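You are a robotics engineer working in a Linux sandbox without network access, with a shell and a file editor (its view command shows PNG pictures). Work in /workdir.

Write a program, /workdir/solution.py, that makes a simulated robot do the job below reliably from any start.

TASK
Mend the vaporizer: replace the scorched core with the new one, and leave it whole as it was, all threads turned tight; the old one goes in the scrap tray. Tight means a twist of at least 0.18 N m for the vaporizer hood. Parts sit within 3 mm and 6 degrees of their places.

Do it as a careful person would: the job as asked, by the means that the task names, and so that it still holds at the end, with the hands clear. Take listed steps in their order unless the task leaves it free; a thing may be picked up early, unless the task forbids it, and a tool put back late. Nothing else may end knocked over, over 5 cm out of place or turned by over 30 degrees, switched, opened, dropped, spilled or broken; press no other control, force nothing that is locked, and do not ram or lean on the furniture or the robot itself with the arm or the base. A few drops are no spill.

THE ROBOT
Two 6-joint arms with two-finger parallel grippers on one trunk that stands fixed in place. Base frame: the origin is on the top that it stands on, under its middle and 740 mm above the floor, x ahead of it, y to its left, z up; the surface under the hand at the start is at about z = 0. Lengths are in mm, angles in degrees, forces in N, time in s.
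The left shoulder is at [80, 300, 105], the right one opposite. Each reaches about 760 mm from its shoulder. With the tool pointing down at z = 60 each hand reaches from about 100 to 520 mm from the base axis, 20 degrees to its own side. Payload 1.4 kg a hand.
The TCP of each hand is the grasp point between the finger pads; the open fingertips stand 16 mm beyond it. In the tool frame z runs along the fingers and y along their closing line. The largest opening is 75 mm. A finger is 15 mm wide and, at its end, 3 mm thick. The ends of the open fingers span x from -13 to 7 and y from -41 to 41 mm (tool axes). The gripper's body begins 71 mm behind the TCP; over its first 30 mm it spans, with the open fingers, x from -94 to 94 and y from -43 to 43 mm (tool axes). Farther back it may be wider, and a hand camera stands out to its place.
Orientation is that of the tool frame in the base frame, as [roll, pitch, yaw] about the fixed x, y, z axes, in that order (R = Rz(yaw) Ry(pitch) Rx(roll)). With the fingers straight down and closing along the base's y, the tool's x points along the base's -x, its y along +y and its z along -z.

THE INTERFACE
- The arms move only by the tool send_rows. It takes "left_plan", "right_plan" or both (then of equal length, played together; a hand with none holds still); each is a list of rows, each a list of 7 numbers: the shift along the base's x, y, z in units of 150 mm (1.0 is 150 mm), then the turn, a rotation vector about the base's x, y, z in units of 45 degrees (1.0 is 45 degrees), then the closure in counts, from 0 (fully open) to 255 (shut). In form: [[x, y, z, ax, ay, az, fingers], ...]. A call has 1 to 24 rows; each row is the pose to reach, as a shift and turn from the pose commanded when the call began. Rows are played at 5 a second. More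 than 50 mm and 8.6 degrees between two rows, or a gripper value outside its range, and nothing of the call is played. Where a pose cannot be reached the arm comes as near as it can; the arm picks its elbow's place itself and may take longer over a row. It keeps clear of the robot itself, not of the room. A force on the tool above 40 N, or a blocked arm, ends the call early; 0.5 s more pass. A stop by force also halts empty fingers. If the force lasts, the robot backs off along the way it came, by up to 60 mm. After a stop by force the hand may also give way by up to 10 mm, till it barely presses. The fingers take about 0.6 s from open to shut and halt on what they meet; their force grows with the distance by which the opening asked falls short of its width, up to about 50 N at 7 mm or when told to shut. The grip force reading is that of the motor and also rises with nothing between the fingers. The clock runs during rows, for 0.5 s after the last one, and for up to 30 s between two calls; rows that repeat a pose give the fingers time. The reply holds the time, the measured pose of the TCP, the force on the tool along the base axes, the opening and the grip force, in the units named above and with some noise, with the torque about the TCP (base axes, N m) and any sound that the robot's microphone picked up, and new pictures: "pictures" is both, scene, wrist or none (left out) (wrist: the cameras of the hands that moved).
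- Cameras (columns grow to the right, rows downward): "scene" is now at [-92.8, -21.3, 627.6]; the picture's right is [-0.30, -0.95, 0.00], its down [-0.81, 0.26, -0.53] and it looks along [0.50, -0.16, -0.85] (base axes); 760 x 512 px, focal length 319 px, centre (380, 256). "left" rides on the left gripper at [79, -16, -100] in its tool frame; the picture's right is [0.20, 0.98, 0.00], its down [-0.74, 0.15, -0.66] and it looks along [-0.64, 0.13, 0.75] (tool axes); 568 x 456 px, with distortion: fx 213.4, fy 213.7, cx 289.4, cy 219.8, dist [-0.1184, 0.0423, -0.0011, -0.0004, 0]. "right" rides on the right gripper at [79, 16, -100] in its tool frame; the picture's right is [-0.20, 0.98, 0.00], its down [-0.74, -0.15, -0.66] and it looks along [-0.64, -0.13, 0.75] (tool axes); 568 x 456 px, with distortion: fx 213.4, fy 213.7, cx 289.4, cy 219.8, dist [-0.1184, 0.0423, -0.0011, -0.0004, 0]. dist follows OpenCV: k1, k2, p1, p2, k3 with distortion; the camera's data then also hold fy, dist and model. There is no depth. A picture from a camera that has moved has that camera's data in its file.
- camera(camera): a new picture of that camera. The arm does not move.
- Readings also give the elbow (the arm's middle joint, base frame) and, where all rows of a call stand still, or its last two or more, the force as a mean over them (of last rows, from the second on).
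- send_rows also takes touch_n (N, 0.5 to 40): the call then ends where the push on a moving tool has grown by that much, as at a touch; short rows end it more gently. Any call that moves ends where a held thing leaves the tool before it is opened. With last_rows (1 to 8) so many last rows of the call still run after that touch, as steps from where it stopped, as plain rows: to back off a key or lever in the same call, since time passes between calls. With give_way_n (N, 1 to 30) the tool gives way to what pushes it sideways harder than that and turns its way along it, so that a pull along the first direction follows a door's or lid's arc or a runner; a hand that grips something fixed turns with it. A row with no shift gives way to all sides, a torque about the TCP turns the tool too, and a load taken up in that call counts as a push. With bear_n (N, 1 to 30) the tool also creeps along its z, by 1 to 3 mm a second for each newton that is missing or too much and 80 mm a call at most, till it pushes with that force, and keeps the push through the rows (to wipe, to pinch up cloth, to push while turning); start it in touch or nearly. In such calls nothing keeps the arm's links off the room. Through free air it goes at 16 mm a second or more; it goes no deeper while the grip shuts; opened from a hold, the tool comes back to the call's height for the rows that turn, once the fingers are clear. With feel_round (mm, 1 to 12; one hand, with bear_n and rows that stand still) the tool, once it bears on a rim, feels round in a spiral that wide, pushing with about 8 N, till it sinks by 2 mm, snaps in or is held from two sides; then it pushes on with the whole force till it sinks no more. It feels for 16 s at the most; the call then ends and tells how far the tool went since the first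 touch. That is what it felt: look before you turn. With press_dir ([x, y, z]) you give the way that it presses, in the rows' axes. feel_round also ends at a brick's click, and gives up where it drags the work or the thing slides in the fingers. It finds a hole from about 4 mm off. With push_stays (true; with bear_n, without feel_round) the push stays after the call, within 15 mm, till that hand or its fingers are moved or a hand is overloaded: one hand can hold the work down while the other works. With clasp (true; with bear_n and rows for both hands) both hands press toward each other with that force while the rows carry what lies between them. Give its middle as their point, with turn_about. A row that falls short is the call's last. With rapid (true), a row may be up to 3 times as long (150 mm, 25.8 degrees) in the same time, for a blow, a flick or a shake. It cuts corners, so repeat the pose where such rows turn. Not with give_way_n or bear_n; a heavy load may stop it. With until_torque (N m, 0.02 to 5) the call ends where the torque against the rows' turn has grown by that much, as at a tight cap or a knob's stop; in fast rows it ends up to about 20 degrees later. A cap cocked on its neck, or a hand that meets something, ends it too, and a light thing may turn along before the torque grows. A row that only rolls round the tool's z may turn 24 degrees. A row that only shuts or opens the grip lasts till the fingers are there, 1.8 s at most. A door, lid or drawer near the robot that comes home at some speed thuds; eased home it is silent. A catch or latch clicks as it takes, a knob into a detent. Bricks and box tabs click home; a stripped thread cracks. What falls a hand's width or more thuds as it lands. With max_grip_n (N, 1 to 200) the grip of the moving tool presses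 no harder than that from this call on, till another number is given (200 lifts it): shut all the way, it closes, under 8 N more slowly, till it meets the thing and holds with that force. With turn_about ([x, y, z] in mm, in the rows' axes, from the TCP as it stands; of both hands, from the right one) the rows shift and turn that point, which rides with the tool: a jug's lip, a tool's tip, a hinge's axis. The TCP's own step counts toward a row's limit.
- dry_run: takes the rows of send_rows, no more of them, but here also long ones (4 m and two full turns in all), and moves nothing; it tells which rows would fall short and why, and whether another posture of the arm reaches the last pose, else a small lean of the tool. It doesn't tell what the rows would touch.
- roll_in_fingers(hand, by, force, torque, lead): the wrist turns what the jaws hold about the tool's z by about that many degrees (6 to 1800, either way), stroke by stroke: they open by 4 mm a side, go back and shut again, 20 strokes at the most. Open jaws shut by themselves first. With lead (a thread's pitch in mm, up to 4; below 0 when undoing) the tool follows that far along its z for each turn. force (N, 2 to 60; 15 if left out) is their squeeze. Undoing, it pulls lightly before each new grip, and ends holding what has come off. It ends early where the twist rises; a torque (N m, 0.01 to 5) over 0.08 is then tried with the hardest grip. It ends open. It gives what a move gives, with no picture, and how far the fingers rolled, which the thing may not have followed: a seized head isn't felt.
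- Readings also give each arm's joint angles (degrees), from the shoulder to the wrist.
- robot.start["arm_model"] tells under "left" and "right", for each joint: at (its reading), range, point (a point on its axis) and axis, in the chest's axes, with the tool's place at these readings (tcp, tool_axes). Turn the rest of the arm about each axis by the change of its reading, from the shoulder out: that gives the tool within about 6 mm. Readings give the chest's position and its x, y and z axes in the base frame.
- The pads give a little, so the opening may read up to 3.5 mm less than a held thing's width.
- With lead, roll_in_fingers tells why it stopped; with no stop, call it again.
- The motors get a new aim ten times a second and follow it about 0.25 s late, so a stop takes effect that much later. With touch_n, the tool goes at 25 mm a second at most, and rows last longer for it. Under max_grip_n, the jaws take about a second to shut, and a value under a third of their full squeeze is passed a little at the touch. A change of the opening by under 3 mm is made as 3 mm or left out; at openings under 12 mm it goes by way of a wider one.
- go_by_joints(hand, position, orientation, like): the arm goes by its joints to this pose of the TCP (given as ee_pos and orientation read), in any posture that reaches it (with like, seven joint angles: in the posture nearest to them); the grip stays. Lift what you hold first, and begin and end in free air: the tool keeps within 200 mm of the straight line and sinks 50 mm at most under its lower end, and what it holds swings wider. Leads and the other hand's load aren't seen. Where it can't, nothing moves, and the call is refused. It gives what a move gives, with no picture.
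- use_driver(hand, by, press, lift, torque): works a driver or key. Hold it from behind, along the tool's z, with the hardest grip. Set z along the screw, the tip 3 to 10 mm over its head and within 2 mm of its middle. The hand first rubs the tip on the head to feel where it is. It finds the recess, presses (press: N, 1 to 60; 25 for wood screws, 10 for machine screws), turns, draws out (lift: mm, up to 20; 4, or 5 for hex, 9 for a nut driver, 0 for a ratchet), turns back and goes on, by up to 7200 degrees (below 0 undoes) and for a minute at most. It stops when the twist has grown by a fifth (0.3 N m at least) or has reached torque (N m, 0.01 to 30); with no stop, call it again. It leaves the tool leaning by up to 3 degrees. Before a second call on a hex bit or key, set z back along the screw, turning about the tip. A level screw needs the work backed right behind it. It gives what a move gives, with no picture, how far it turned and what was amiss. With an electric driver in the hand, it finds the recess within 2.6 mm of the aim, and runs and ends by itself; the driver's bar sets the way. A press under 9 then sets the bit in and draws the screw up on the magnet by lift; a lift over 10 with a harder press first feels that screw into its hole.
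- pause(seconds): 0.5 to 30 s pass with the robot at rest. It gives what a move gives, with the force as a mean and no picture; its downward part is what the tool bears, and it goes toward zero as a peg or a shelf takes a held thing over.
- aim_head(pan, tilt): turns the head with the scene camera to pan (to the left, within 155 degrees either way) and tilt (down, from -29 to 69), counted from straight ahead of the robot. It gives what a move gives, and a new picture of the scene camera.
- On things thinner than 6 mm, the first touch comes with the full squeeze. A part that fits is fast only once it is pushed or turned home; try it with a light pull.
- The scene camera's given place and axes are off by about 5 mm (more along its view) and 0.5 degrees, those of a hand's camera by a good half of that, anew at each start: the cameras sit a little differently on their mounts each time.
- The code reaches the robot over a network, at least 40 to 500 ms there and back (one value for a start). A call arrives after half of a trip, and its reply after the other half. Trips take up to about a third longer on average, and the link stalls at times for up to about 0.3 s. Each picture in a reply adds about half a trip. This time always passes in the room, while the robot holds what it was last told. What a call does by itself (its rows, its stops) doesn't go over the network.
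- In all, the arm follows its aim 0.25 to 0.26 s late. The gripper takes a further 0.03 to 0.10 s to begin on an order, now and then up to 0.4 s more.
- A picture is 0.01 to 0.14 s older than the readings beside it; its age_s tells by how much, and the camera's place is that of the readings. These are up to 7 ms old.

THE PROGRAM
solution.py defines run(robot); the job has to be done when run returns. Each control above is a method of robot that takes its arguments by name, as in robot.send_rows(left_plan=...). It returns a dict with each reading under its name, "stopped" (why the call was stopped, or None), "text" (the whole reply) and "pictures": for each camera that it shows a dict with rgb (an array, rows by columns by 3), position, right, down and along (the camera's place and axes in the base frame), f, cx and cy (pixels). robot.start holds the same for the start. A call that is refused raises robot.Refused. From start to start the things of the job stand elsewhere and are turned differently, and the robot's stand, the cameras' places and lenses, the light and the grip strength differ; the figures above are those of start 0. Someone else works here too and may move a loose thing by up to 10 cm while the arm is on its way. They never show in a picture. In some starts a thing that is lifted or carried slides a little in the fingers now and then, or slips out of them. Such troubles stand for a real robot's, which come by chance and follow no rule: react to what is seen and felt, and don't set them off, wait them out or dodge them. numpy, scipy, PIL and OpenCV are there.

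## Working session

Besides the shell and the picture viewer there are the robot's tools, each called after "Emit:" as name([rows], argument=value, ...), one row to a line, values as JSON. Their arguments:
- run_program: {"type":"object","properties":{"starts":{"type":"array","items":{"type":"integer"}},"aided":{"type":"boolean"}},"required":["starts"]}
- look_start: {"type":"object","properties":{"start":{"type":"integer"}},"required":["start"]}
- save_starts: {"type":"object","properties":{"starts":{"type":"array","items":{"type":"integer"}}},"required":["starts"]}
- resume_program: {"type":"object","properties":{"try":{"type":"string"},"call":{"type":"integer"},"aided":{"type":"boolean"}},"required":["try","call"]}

Start 0 reads:
time: 0.0
left_ee_pos: [397.0, 295.5, 115.1]
left_orientation: [-179.6, -0.8, -180.0]
left_ft_force: [0.4, -0.3, 0.7]
left_torque: [0.0, 0.0, 0.0]
left_width: 75.0
left_finger_force: 0.1
left_joint angles: [0.5, 25.3, 0.0, 76.1, 79.5, 89.6, 0.5]
left_elbow: [193.0, 299.1, 344.0]
right_ee_pos: [397.3, -295.5, 120.0]
right_orientation: [179.6, -1.7, -180.0]
right_ft_force: [0.5, 0.6, 0.3]
right_torque: [0.0, 0.0, -0.02]
right_width: 75.0
right_finger_force: 0.0
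right_joint angles: [0.5, 26.2, 0.0, 73.7, 81.8, 89.6, 0.5]
right_elbow: [197.0, -298.6, 341.9]
chest position: [0.0, 0.1, 104.9]
chest axes: [[1.0, 0.0, 0.0], [0.0, 1.0, 0.0], [0.0, 0.0, 1.0]]
head pan, tilt: [-17.6, 58.2]
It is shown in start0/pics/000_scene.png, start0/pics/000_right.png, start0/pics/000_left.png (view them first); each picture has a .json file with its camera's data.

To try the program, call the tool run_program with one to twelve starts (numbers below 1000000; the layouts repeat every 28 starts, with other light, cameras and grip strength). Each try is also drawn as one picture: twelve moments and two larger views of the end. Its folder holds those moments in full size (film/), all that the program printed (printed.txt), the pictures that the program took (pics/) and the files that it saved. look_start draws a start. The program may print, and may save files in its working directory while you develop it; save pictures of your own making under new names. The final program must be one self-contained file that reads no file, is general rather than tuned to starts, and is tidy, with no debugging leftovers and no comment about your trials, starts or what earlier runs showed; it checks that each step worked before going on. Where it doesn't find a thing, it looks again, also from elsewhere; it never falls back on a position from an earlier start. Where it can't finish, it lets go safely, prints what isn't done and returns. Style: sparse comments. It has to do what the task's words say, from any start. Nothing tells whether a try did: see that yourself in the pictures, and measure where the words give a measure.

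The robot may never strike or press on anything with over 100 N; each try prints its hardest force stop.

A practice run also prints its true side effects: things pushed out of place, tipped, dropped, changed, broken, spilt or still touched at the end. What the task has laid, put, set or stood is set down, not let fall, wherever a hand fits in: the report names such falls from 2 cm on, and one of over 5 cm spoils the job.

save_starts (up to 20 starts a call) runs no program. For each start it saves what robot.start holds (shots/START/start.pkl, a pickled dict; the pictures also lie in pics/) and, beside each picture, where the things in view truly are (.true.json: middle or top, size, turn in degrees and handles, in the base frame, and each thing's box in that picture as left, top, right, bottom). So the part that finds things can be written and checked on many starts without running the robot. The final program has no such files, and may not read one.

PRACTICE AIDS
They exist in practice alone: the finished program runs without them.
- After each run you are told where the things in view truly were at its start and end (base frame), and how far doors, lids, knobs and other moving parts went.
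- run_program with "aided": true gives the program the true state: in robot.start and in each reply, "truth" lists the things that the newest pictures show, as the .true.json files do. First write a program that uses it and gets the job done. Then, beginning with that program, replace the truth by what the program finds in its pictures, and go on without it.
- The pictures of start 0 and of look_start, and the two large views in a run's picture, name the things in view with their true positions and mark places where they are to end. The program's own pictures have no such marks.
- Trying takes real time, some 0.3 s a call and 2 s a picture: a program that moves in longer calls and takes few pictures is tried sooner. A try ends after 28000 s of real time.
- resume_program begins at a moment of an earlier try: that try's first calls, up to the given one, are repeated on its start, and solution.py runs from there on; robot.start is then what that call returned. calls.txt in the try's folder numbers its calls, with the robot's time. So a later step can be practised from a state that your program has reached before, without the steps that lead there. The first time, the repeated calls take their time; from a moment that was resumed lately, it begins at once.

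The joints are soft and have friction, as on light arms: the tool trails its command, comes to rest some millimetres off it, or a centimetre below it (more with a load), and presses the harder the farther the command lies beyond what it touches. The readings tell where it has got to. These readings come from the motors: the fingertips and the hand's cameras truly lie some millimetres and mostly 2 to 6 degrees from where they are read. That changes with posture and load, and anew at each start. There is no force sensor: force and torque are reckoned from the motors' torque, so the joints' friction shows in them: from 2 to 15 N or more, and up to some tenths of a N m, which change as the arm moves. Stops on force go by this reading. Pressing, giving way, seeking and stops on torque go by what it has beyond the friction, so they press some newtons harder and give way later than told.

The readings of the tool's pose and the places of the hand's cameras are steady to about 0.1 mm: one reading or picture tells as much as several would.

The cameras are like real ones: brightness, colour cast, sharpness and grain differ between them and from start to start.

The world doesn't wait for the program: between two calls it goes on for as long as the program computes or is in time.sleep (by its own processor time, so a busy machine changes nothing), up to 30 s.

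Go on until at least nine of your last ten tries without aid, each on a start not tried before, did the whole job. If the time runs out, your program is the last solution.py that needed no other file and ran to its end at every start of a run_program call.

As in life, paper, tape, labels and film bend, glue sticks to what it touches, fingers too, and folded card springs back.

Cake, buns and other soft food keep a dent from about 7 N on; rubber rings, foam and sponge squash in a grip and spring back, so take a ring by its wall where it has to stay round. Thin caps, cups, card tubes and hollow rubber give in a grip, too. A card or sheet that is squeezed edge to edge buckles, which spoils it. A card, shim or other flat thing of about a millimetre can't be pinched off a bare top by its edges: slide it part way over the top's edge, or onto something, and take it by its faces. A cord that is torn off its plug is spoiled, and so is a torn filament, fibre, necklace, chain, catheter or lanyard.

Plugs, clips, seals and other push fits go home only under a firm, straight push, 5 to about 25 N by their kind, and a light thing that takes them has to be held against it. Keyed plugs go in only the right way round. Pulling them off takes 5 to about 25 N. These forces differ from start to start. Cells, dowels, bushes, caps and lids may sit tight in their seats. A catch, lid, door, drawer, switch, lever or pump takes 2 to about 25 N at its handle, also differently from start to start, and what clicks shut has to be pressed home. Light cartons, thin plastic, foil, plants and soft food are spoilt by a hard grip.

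```bash
cd /workdir; ls -laR . | head -50; cat start0/pics/*.json; nproc; python3 -V
```

```text
.:
total 16
drwxr-xr-x  4 agent agent 4096 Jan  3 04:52 .
drwxr-xr-x 22 root  root  4096 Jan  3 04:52 ..
drwxr-xr-x  2 agent agent 4096 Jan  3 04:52 pics
drwxr-xr-x  3 agent agent 4096 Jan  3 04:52 start0

./pics:
total 8
drwxr-xr-x 2 agent agent 4096 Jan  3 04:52 .
drwxr-xr-x 4 agent agent 4096 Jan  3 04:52 ..

./start0:
total 12
drwxr-xr-x 3 agent agent 4096 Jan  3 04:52 .
drwxr-xr-x 4 agent agent 4096 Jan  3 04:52 ..
drwxr-xr-x 2 agent agent 4096 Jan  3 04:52 pics

./start0/pics:
total 1268
drwxr-xr-x 2 agent agent   4096 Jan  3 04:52 .
drwxr-xr-x 3 agent agent   4096 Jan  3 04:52 ..
-rw-r--r-- 1 agent agent    275 Jan  1  1970 000_left.json
-rw-r--r-- 1 agent agent 347167 Jan  1  1970 000_left.png
-rw-r--r-- 1 agent agent    278 Jan  1  1970 000_right.json
-rw-r--r-- 1 agent agent 318566 Jan  1  1970 000_right.png
-rw-r--r-- 1 agent agent    195 Jan  1  1970 000_scene.json
-rw-r--r-- 1 agent agent 608816 Jan  1  1970 000_scene.png
{"position": [318.9, 280.6, 217.5], "right": [-0.2041, 0.979, -0.0041], "down": [0.7482, 0.1587, 0.6442], "along": [0.6313, 0.1284, -0.7648], "f": 213.4, "cx": 289.4, "cy": 219.8, "fy": 213.7, "dist": [-0.1184, 0.0423, -0.0011, -0.0004, 0], "model": "radial", "age_s": 0.033}{"position": [322.2, -279.1, 222.3], "right": [0.2033, 0.9791, -0.0001], "down": [0.7579, -0.1572, 0.6331], "along": [0.6199, -0.1287, -0.7741], "f": 213.4, "cx": 289.4, "cy": 219.8, "fy": 213.7, "dist": [-0.1184, 0.0423, -0.0011, -0.0004, 0], "model": "radial", "age_s": 0.035}{"position": [-92.8, -21.3, 627.6], "right": [-0.3019, -0.9534, 0.0], "down": [-0.8104, 0.2566, -0.5266], "along": [0.5021, -0.159, -0.8501], "f": 319.2, "cx": 380.0, "cy": 256.0, "age_s": 0.019}2
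Python 3.13.15
```

View /workdir/start0/pics/000_scene.png

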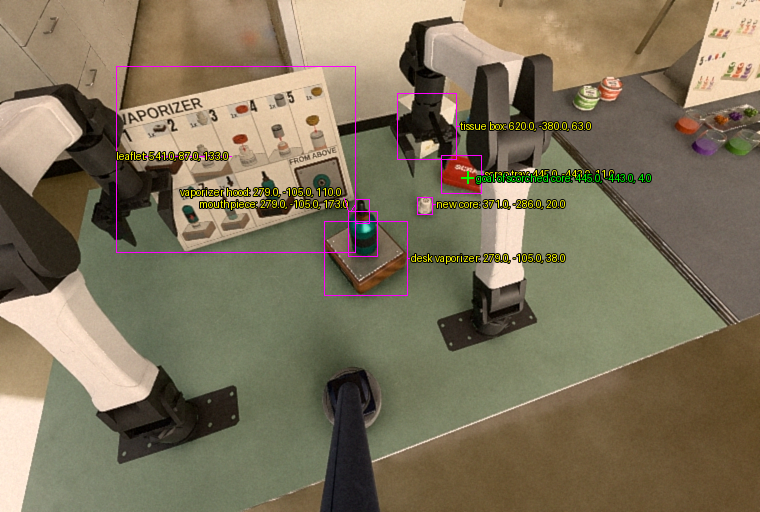

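View /workdir/start0/pics/000_right.png

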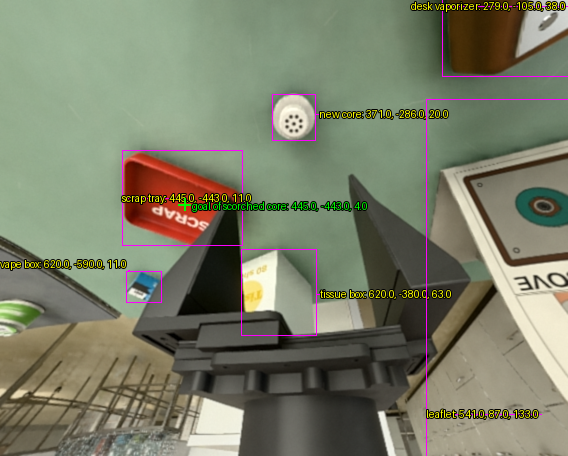

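View /workdir/start0/pics/000_left.png

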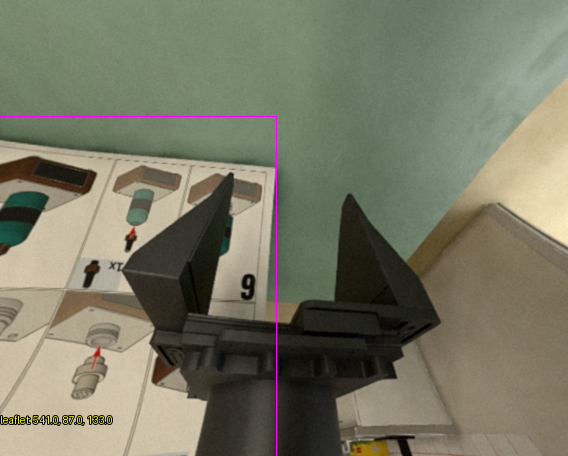

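Emit:
save_starts(starts=[0,1,2,3,4,5,6,7,8,9,10,11,12,13,14,15,16,17,18,19])

```text
shots/0: start.pkl, pics/000_scene.true.json, pics/000_right.true.json, pics/000_left.true.json
shots/1: start.pkl, pics/000_scene.true.json, pics/000_right.true.json, pics/000_left.true.json
shots/2: start.pkl, pics/000_scene.true.json, pics/000_right.true.json, pics/000_left.true.json
shots/3: start.pkl, pics/000_scene.true.json, pics/000_right.true.json, pics/000_left.true.json
shots/4: start.pkl, pics/000_scene.true.json, pics/000_right.true.json, pics/000_left.true.json
shots/5: start.pkl, pics/000_scene.true.json, pics/000_right.true.json, pics/000_left.true.json
shots/6: start.pkl, pics/000_scene.true.json, pics/000_right.true.json, pics/000_left.true.json
shots/7: start.pkl, pics/000_scene.true.json, pics/000_right.true.json, pics/000_left.true.json
shots/8: start.pkl, pics/000_scene.true.json, pics/000_right.true.json, pics/000_left.true.json
shots/9: start.pkl, pics/000_scene.true.json, pics/000_right.true.json, pics/000_left.true.json
shots/10: start.pkl, pics/000_scene.true.json, pics/000_right.true.json, pics/000_left.true.json
shots/11: start.pkl, pics/000_scene.true.json, pics/000_right.true.json, pics/000_left.true.json
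shots/12: start.pkl, pics/000_scene.true.json, pics/000_right.true.json, pics/000_left.true.json
shots/13: start.pkl, pics/000_scene.true.json, pics/000_right.true.json, pics/000_left.true.json
shots/14: start.pkl, pics/000_scene.true.json, pics/000_right.true.json, pics/000_left.true.json
shots/15: start.pkl, pics/000_scene.true.json, pics/000_right.true.json, pics/000_left.true.json
shots/16: start.pkl, pics/000_scene.true.json, pics/000_right.true.json, pics/000_left.true.json
shots/17: start.pkl, pics/000_scene.true.json, pics/000_right.true.json, pics/000_left.true.json
shots/18: start.pkl, pics/000_scene.true.json, pics/000_right.true.json, pics/000_left.true.json
shots/19: start.pkl, pics/000_scene.true.json, pics/000_right.true.json, pics/000_left.true.json
```

```bash
cd /workdir; ls -R shots/0; for f in shots/0/pics/*.true.json; do echo $f; cat $f; echo; done; python3 -c "
import pickle
d=pickle.load(open('shots/0/start.pkl','rb'))
for k,v in d.items():
    if k!='pictures': print(k,v)
print({k:{a:b for a,b in v.items() if a!='rgb'} for k,v in d['pictures'].items()})
"; pip list 2>/dev/null; free -g
```

```text
shots/0:
pics
start.pkl

shots/0/pics:
000_left.json
000_left.png
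000_left.true.json
000_right.json
000_right.png
000_right.true.json
000_scene.json
000_scene.png
000_scene.true.json
shots/0/pics/000_left.true.json
{"time_s": 0.0, "things": [{"name": "desk vaporizer", "centre": [279.0, -105.0, 38.0], "size": [140.0, 130.0, 76.0], "yaw": -161.0, "tilt": 0, "foot_top_z": [0.0, 76.0]}, {"name": "new core", "centre": [371.0, -286.0, 20.0], "size": [37.0, 37.0, 41.0], "yaw": 101.0, "tilt": 0, "foot_top_z": [0.0, 41.0]}, {"name": "mouthpiece", "centre": [279.0, -105.0, 173.0], "size": [28.0, 24.0, 54.0], "yaw": -161.0, "tilt": 0, "foot_top_z": [146.0, 200.0]}, {"name": "vaporizer hood", "centre": [279.0, -105.0, 110.0], "size": [54.0, 54.0, 96.0], "yaw": -161.0, "tilt": 0, "foot_top_z": [62.0, 158.0]}, {"name": "scrap tray inside", "top": [445.0, -443.0, 4.0], "size": [120.0, 90.0], "yaw": -128.0}, {"name": "scrap tray", "centre": [445.0, -443.0, 11.0], "size": [130.0, 100.0, 22.0], "yaw": -128.0, "tilt": 0, "foot_top_z": [0.0, 22.0]}, {"name": "tissue box", "centre": [620.0, -380.0, 63.0], "size": [110.0, 110.0, 125.0], "yaw": -71.0, "tilt": 0, "foot_top_z": [0.0, 125.0]}, {"name": "leaflet", "centre": [541.0, 87.0, 133.0], "size": [420.0, 193.0, 265.0], "yaw": -86.0, "tilt": 0, "foot_top_z": [0.0, 265.0], "box": [-346, 116, 276, 726]}, {"name": "vape box", "centre": [620.0, -590.0, 11.0], "size": [50.0, 110.0, 22.0], "yaw": -56.0, "tilt": 0, "foot_top_z": [0.0, 22.0]}]}
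shots/0/pics/000_right.true.json
{"time_s": 0.0, "things": [{"name": "desk vaporizer", "centre": [279.0, -105.0, 38.0], "size": [140.0, 130.0, 76.0], "yaw": -161.0, "tilt": 0, "foot_top_z": [0.0, 76.0], "box": [442, -290, 925, 76]}, {"name": "new core", "centre": [371.0, -286.0, 20.0], "size": [37.0, 37.0, 41.0], "yaw": 101.0, "tilt": 0, "foot_top_z": [0.0, 41.0], "box": [272, 94, 315, 140]}, {"name": "mouthpiece", "centre": [279.0, -105.0, 173.0], "size": [28.0, 24.0, 54.0], "yaw": -161.0, "tilt": 0, "foot_top_z": [146.0, 200.0]}, {"name": "vaporizer hood", "centre": [279.0, -105.0, 110.0], "size": [54.0, 54.0, 96.0], "yaw": -161.0, "tilt": 0, "foot_top_z": [62.0, 158.0]}, {"name": "scrap tray inside", "top": [445.0, -443.0, 4.0], "size": [120.0, 90.0], "yaw": -128.0}, {"name": "scrap tray", "centre": [445.0, -443.0, 11.0], "size": [130.0, 100.0, 22.0], "yaw": -128.0, "tilt": 0, "foot_top_z": [0.0, 22.0], "box": [122, 150, 242, 245]}, {"name": "tissue box", "centre": [620.0, -380.0, 63.0], "size": [110.0, 110.0, 125.0], "yaw": -71.0, "tilt": 0, "foot_top_z": [0.0, 125.0], "box": [241, 249, 316, 335]}, {"name": "leaflet", "centre": [541.0, 87.0, 133.0], "size": [420.0, 193.0, 265.0], "yaw": -86.0, "tilt": 0, "foot_top_z": [0.0, 265.0], "box": [426, 99, 923, 725]}, {"name": "vape box", "centre": [620.0, -590.0, 11.0], "size": [50.0, 110.0, 22.0], "yaw": -56.0, "tilt": 0, "foot_top_z": [0.0, 22.0], "box": [126, 271, 161, 302]}]}
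shots/0/pics/000_scene.true.json
{"time_s": 0.0, "things": [{"name": "desk vaporizer", "centre": [279.0, -105.0, 38.0], "size": [140.0, 130.0, 76.0], "yaw": -161.0, "tilt": 0, "foot_top_z": [0.0, 76.0], "box": [324, 221, 407, 295]}, {"name": "new core", "centre": [371.0, -286.0, 20.0], "size": [37.0, 37.0, 41.0], "yaw": 101.0, "tilt": 0, "foot_top_z": [0.0, 41.0], "box": [417, 197, 432, 214]}, {"name": "mouthpiece", "centre": [279.0, -105.0, 173.0], "size": [28.0, 24.0, 54.0], "yaw": -161.0, "tilt": 0, "foot_top_z": [146.0, 200.0], "box": [355, 199, 369, 223]}, {"name": "vaporizer hood", "centre": [279.0, -105.0, 110.0], "size": [54.0, 54.0, 96.0], "yaw": -161.0, "tilt": 0, "foot_top_z": [62.0, 158.0], "box": [348, 211, 377, 256]}, {"name": "scrap tray inside", "top": [445.0, -443.0, 4.0], "size": [120.0, 90.0], "yaw": -128.0}, {"name": "scrap tray", "centre": [445.0, -443.0, 11.0], "size": [130.0, 100.0, 22.0], "yaw": -128.0, "tilt": 0, "foot_top_z": [0.0, 22.0], "box": [441, 155, 481, 193]}, {"name": "tissue box", "centre": [620.0, -380.0, 63.0], "size": [110.0, 110.0, 125.0], "yaw": -71.0, "tilt": 0, "foot_top_z": [0.0, 125.0], "box": [397, 93, 456, 159]}, {"name": "leaflet", "centre": [541.0, 87.0, 133.0], "size": [420.0, 193.0, 265.0], "yaw": -86.0, "tilt": 0, "foot_top_z": [0.0, 265.0], "box": [116, 66, 355, 252]}, {"name": "vape box", "centre": [620.0, -590.0, 11.0], "size": [50.0, 110.0, 22.0], "yaw": -56.0, "tilt": 0, "foot_top_z": [0.0, 22.0]}]}
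stopped None
text time: 0.0
left_ee_pos: [397.0, 295.5, 115.1]
left_orientation: [-179.6, -0.8, -180.0]
left_ft_force: [0.4, -0.3, 0.7]
left_torque: [0.0, 0.0, 0.0]
left_width: 75.0
left_finger_force: 0.1
left_joint angles: [0.5, 25.3, 0.0, 76.1, 79.5, 89.6, 0.5]
left_elbow: [193.0, 299.1, 344.0]
right_ee_pos: [397.3, -295.5, 120.0]
right_orientation: [179.6, -1.7, -180.0]
right_ft_force: [0.5, 0.6, 0.3]
right_torque: [0.0, 0.0, -0.02]
right_width: 75.0
right_finger_force: 0.0
right_joint angles: [0.5, 26.2, 0.0, 73.7, 81.8, 89.6, 0.5]
right_elbow: [197.0, -298.6, 341.9]
chest position: [0.0, 0.1, 104.9]
chest axes: [[1.0, 0.0, 0.0], [0.0, 1.0, 0.0], [0.0, 0.0, 1.0]]
head pan, tilt: [-17.6, 58.2]
time 0.0
left_ee_pos [397.0, 295.5, 115.1]
left_orientation [-179.6, -0.8, -180.0]
left_ft_force [0.4, -0.3, 0.7]
left_torque [0.0, 0.0, 0.0]
left_width 75.0
left_finger_force 0.1
left_joint angles [0.5, 25.3, 0.0, 76.1, 79.5, 89.6, 0.5]
left_elbow [193.0, 299.1, 344.0]
right_ee_pos [397.3, -295.5, 120.0]
right_orientation [179.6, -1.7, -180.0]
right_ft_force [0.5, 0.6, 0.3]
right_torque [0.0, 0.0, -0.02]
right_width 75.0
right_finger_force 0.0
right_joint angles [0.5, 26.2, 0.0, 73.7, 81.8, 89.6, 0.5]
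right_elbow [197.0, -298.6, 341.9]
chest position [0.0, 0.1, 104.9]
chest axes [[1.0, 0.0, 0.0], [0.0, 1.0, 0.0], [0.0, 0.0, 1.0]]
head pan, tilt [-17.6, 58.2]
arm_model {'left': {'at': [0.48, 25.26, 0.01, 76.07, 79.51, 89.63, 0.51], 'range': [[-148.0, 173.0], [-88.0, 118.0], [0.0, 0.0], [2.0, 175.0], [-88.0, 88.0], [2.0, 178.0], [-118.0, 118.0]], 'point': [[60.0, 300.0, -40.9], [80.0, 299.8, 0.0], [80.0, 299.8, 0.0], [192.6, 298.9, 238.8], [444.7, 296.8, 249.5], [483.1, 296.5, 174.9], [443.0, 296.6, 140.2]], 'axis': [[0.0, 0.0, -1.0], [0.0084, 1.0, 0.0], [0.0, 0.0, 0.0], [0.0084, 1.0, 0.0], [0.0084, 1.0, 0.0], [0.9999, -0.0084, -0.0146], [0.0147, 0.0063, 0.9999]], 'slides': [False, False, False, False, False, False, False], 'tcp': [397.1, 295.7, 9.9], 'tool_axes': [[-0.9999, -0.0006, 0.0147], [-0.0007, 1.0, -0.0062], [-0.0147, -0.0063, -0.9999]]}, 'right': {'at': [0.48, 26.22, 0.0, 73.66, 81.82, 89.57, 0.53], 'range': [[-148.0, 173.0], [-88.0, 118.0], [0.0, 0.0], [2.0, 175.0], [-88.0, 88.0], [2.0, 178.0], [-118.0, 118.0]], 'point': [[60.0, -300.0, -40.9], [80.0, -299.8, 0.0], [80.0, -299.8, 0.0], [196.6, -298.8, 236.9], [448.3, -296.7, 253.9], [485.6, -296.4, 178.8], [445.0, -296.5, 144.7]], 'axis': [[0.0, 0.0, 1.0], [-0.0085, 1.0, 0.0], [0.0, 0.0, 0.0], [-0.0085, 1.0, 0.0], [-0.0085, 1.0, 0.0], [-0.9995, -0.0085, 0.0297], [-0.0298, 0.0072, -0.9995]], 'slides': [False, False, False, False, False, False, False], 'tcp': [397.2, -295.5, 15.0], 'tool_axes': [[-0.9996, 0.0008, 0.0298], [0.001, 1.0, 0.0072], [-0.0298, 0.0072, -0.9995]]}}
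{'scene': {'position': array([-92.8, -21.3, 627.6]), 'right': array([-0.3019, -0.9534,  0.    ]), 'down': array([-0.8104,  0.2566, -0.5266]), 'along': array([ 0.5021, -0.159 , -0.8501]), 'f': 319.2, 'cx': 380.0, 'cy': 256.0, 'age_s': 0.019}, 'right': {'position': array([ 322.2, -279.1,  222.3]), 'right': array([ 2.033e-01,  9.791e-01, -1.000e-04]), 'down': array([ 0.7579, -0.1572,  0.6331]), 'along': array([ 0.6199, -0.1287, -0.7741]), 'f': 213.4, 'cx': 289.4, 'cy': 219.8, 'fy': 213.7, 'dist': array([-0.1184,  0.0423, -0.0011, -0.0004,  0.    ]), 'model': 'radial', 'age_s': 0.035}, 'left': {'position': array([318.9, 280.6, 217.5]), 'right': array([-0.2041,  0.979 , -0.0041]), 'down': array([0.7482, 0.1587, 0.6442]), 'along': array([ 0.6313,  0.1284, -0.7648]), 'f': 213.4, 'cx': 289.4, 'cy': 219.8, 'fy': 213.7, 'dist': array([-0.1184,  0.0423, -0.0011, -0.0004,  0.    ]), 'model': 'radial', 'age_s': 0.033}}
               total        used        free      shared  buff/cache   available
Mem:               3           0           3           0           0           3
Swap:              0           0           0
```

Emit:
save_starts(starts=[20,21,22,23,24,25,26,27,28,29,30,31,32,33,34,35,36,37,38,39])

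```text
shots/20: start.pkl, pics/000_scene.true.json, pics/000_right.true.json, pics/000_left.true.json
shots/21: start.pkl, pics/000_scene.true.json, pics/000_right.true.json, pics/000_left.true.json
shots/22: start.pkl, pics/000_scene.true.json, pics/000_right.true.json, pics/000_left.true.json
shots/23: start.pkl, pics/000_scene.true.json, pics/000_right.true.json, pics/000_left.true.json
shots/24: start.pkl, pics/000_scene.true.json, pics/000_right.true.json, pics/000_left.true.json
shots/25: start.pkl, pics/000_scene.true.json, pics/000_right.true.json, pics/000_left.true.json
shots/26: start.pkl, pics/000_scene.true.json, pics/000_right.true.json, pics/000_left.true.json
shots/27: start.pkl, pics/000_scene.true.json, pics/000_right.true.json, pics/000_left.true.json
shots/28: start.pkl, pics/000_scene.true.json, pics/000_right.true.json, pics/000_left.true.json
shots/29: start.pkl, pics/000_scene.true.json, pics/000_right.true.json, pics/000_left.true.json
shots/30: start.pkl, pics/000_scene.true.json, pics/000_right.true.json, pics/000_left.true.json
shots/31: start.pkl, pics/000_scene.true.json, pics/000_right.true.json, pics/000_left.true.json
shots/32: start.pkl, pics/000_scene.true.json, pics/000_right.true.json, pics/000_left.true.json
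shots/33: start.pkl, pics/000_scene.true.json, pics/000_right.true.json, pics/000_left.true.json
shots/34: start.pkl, pics/000_scene.true.json, pics/000_right.true.json, pics/000_left.true.json
shots/35: start.pkl, pics/000_scene.true.json, pics/000_right.true.json, pics/000_left.true.json
shots/36: start.pkl, pics/000_scene.true.json, pics/000_right.true.json, pics/000_left.true.json
shots/37: start.pkl, pics/000_scene.true.json, pics/000_right.true.json, pics/000_left.true.json
shots/38: start.pkl, pics/000_scene.true.json, pics/000_right.true.json, pics/000_left.true.json
shots/39: start.pkl, pics/000_scene.true.json, pics/000_right.true.json, pics/000_left.true.json
```

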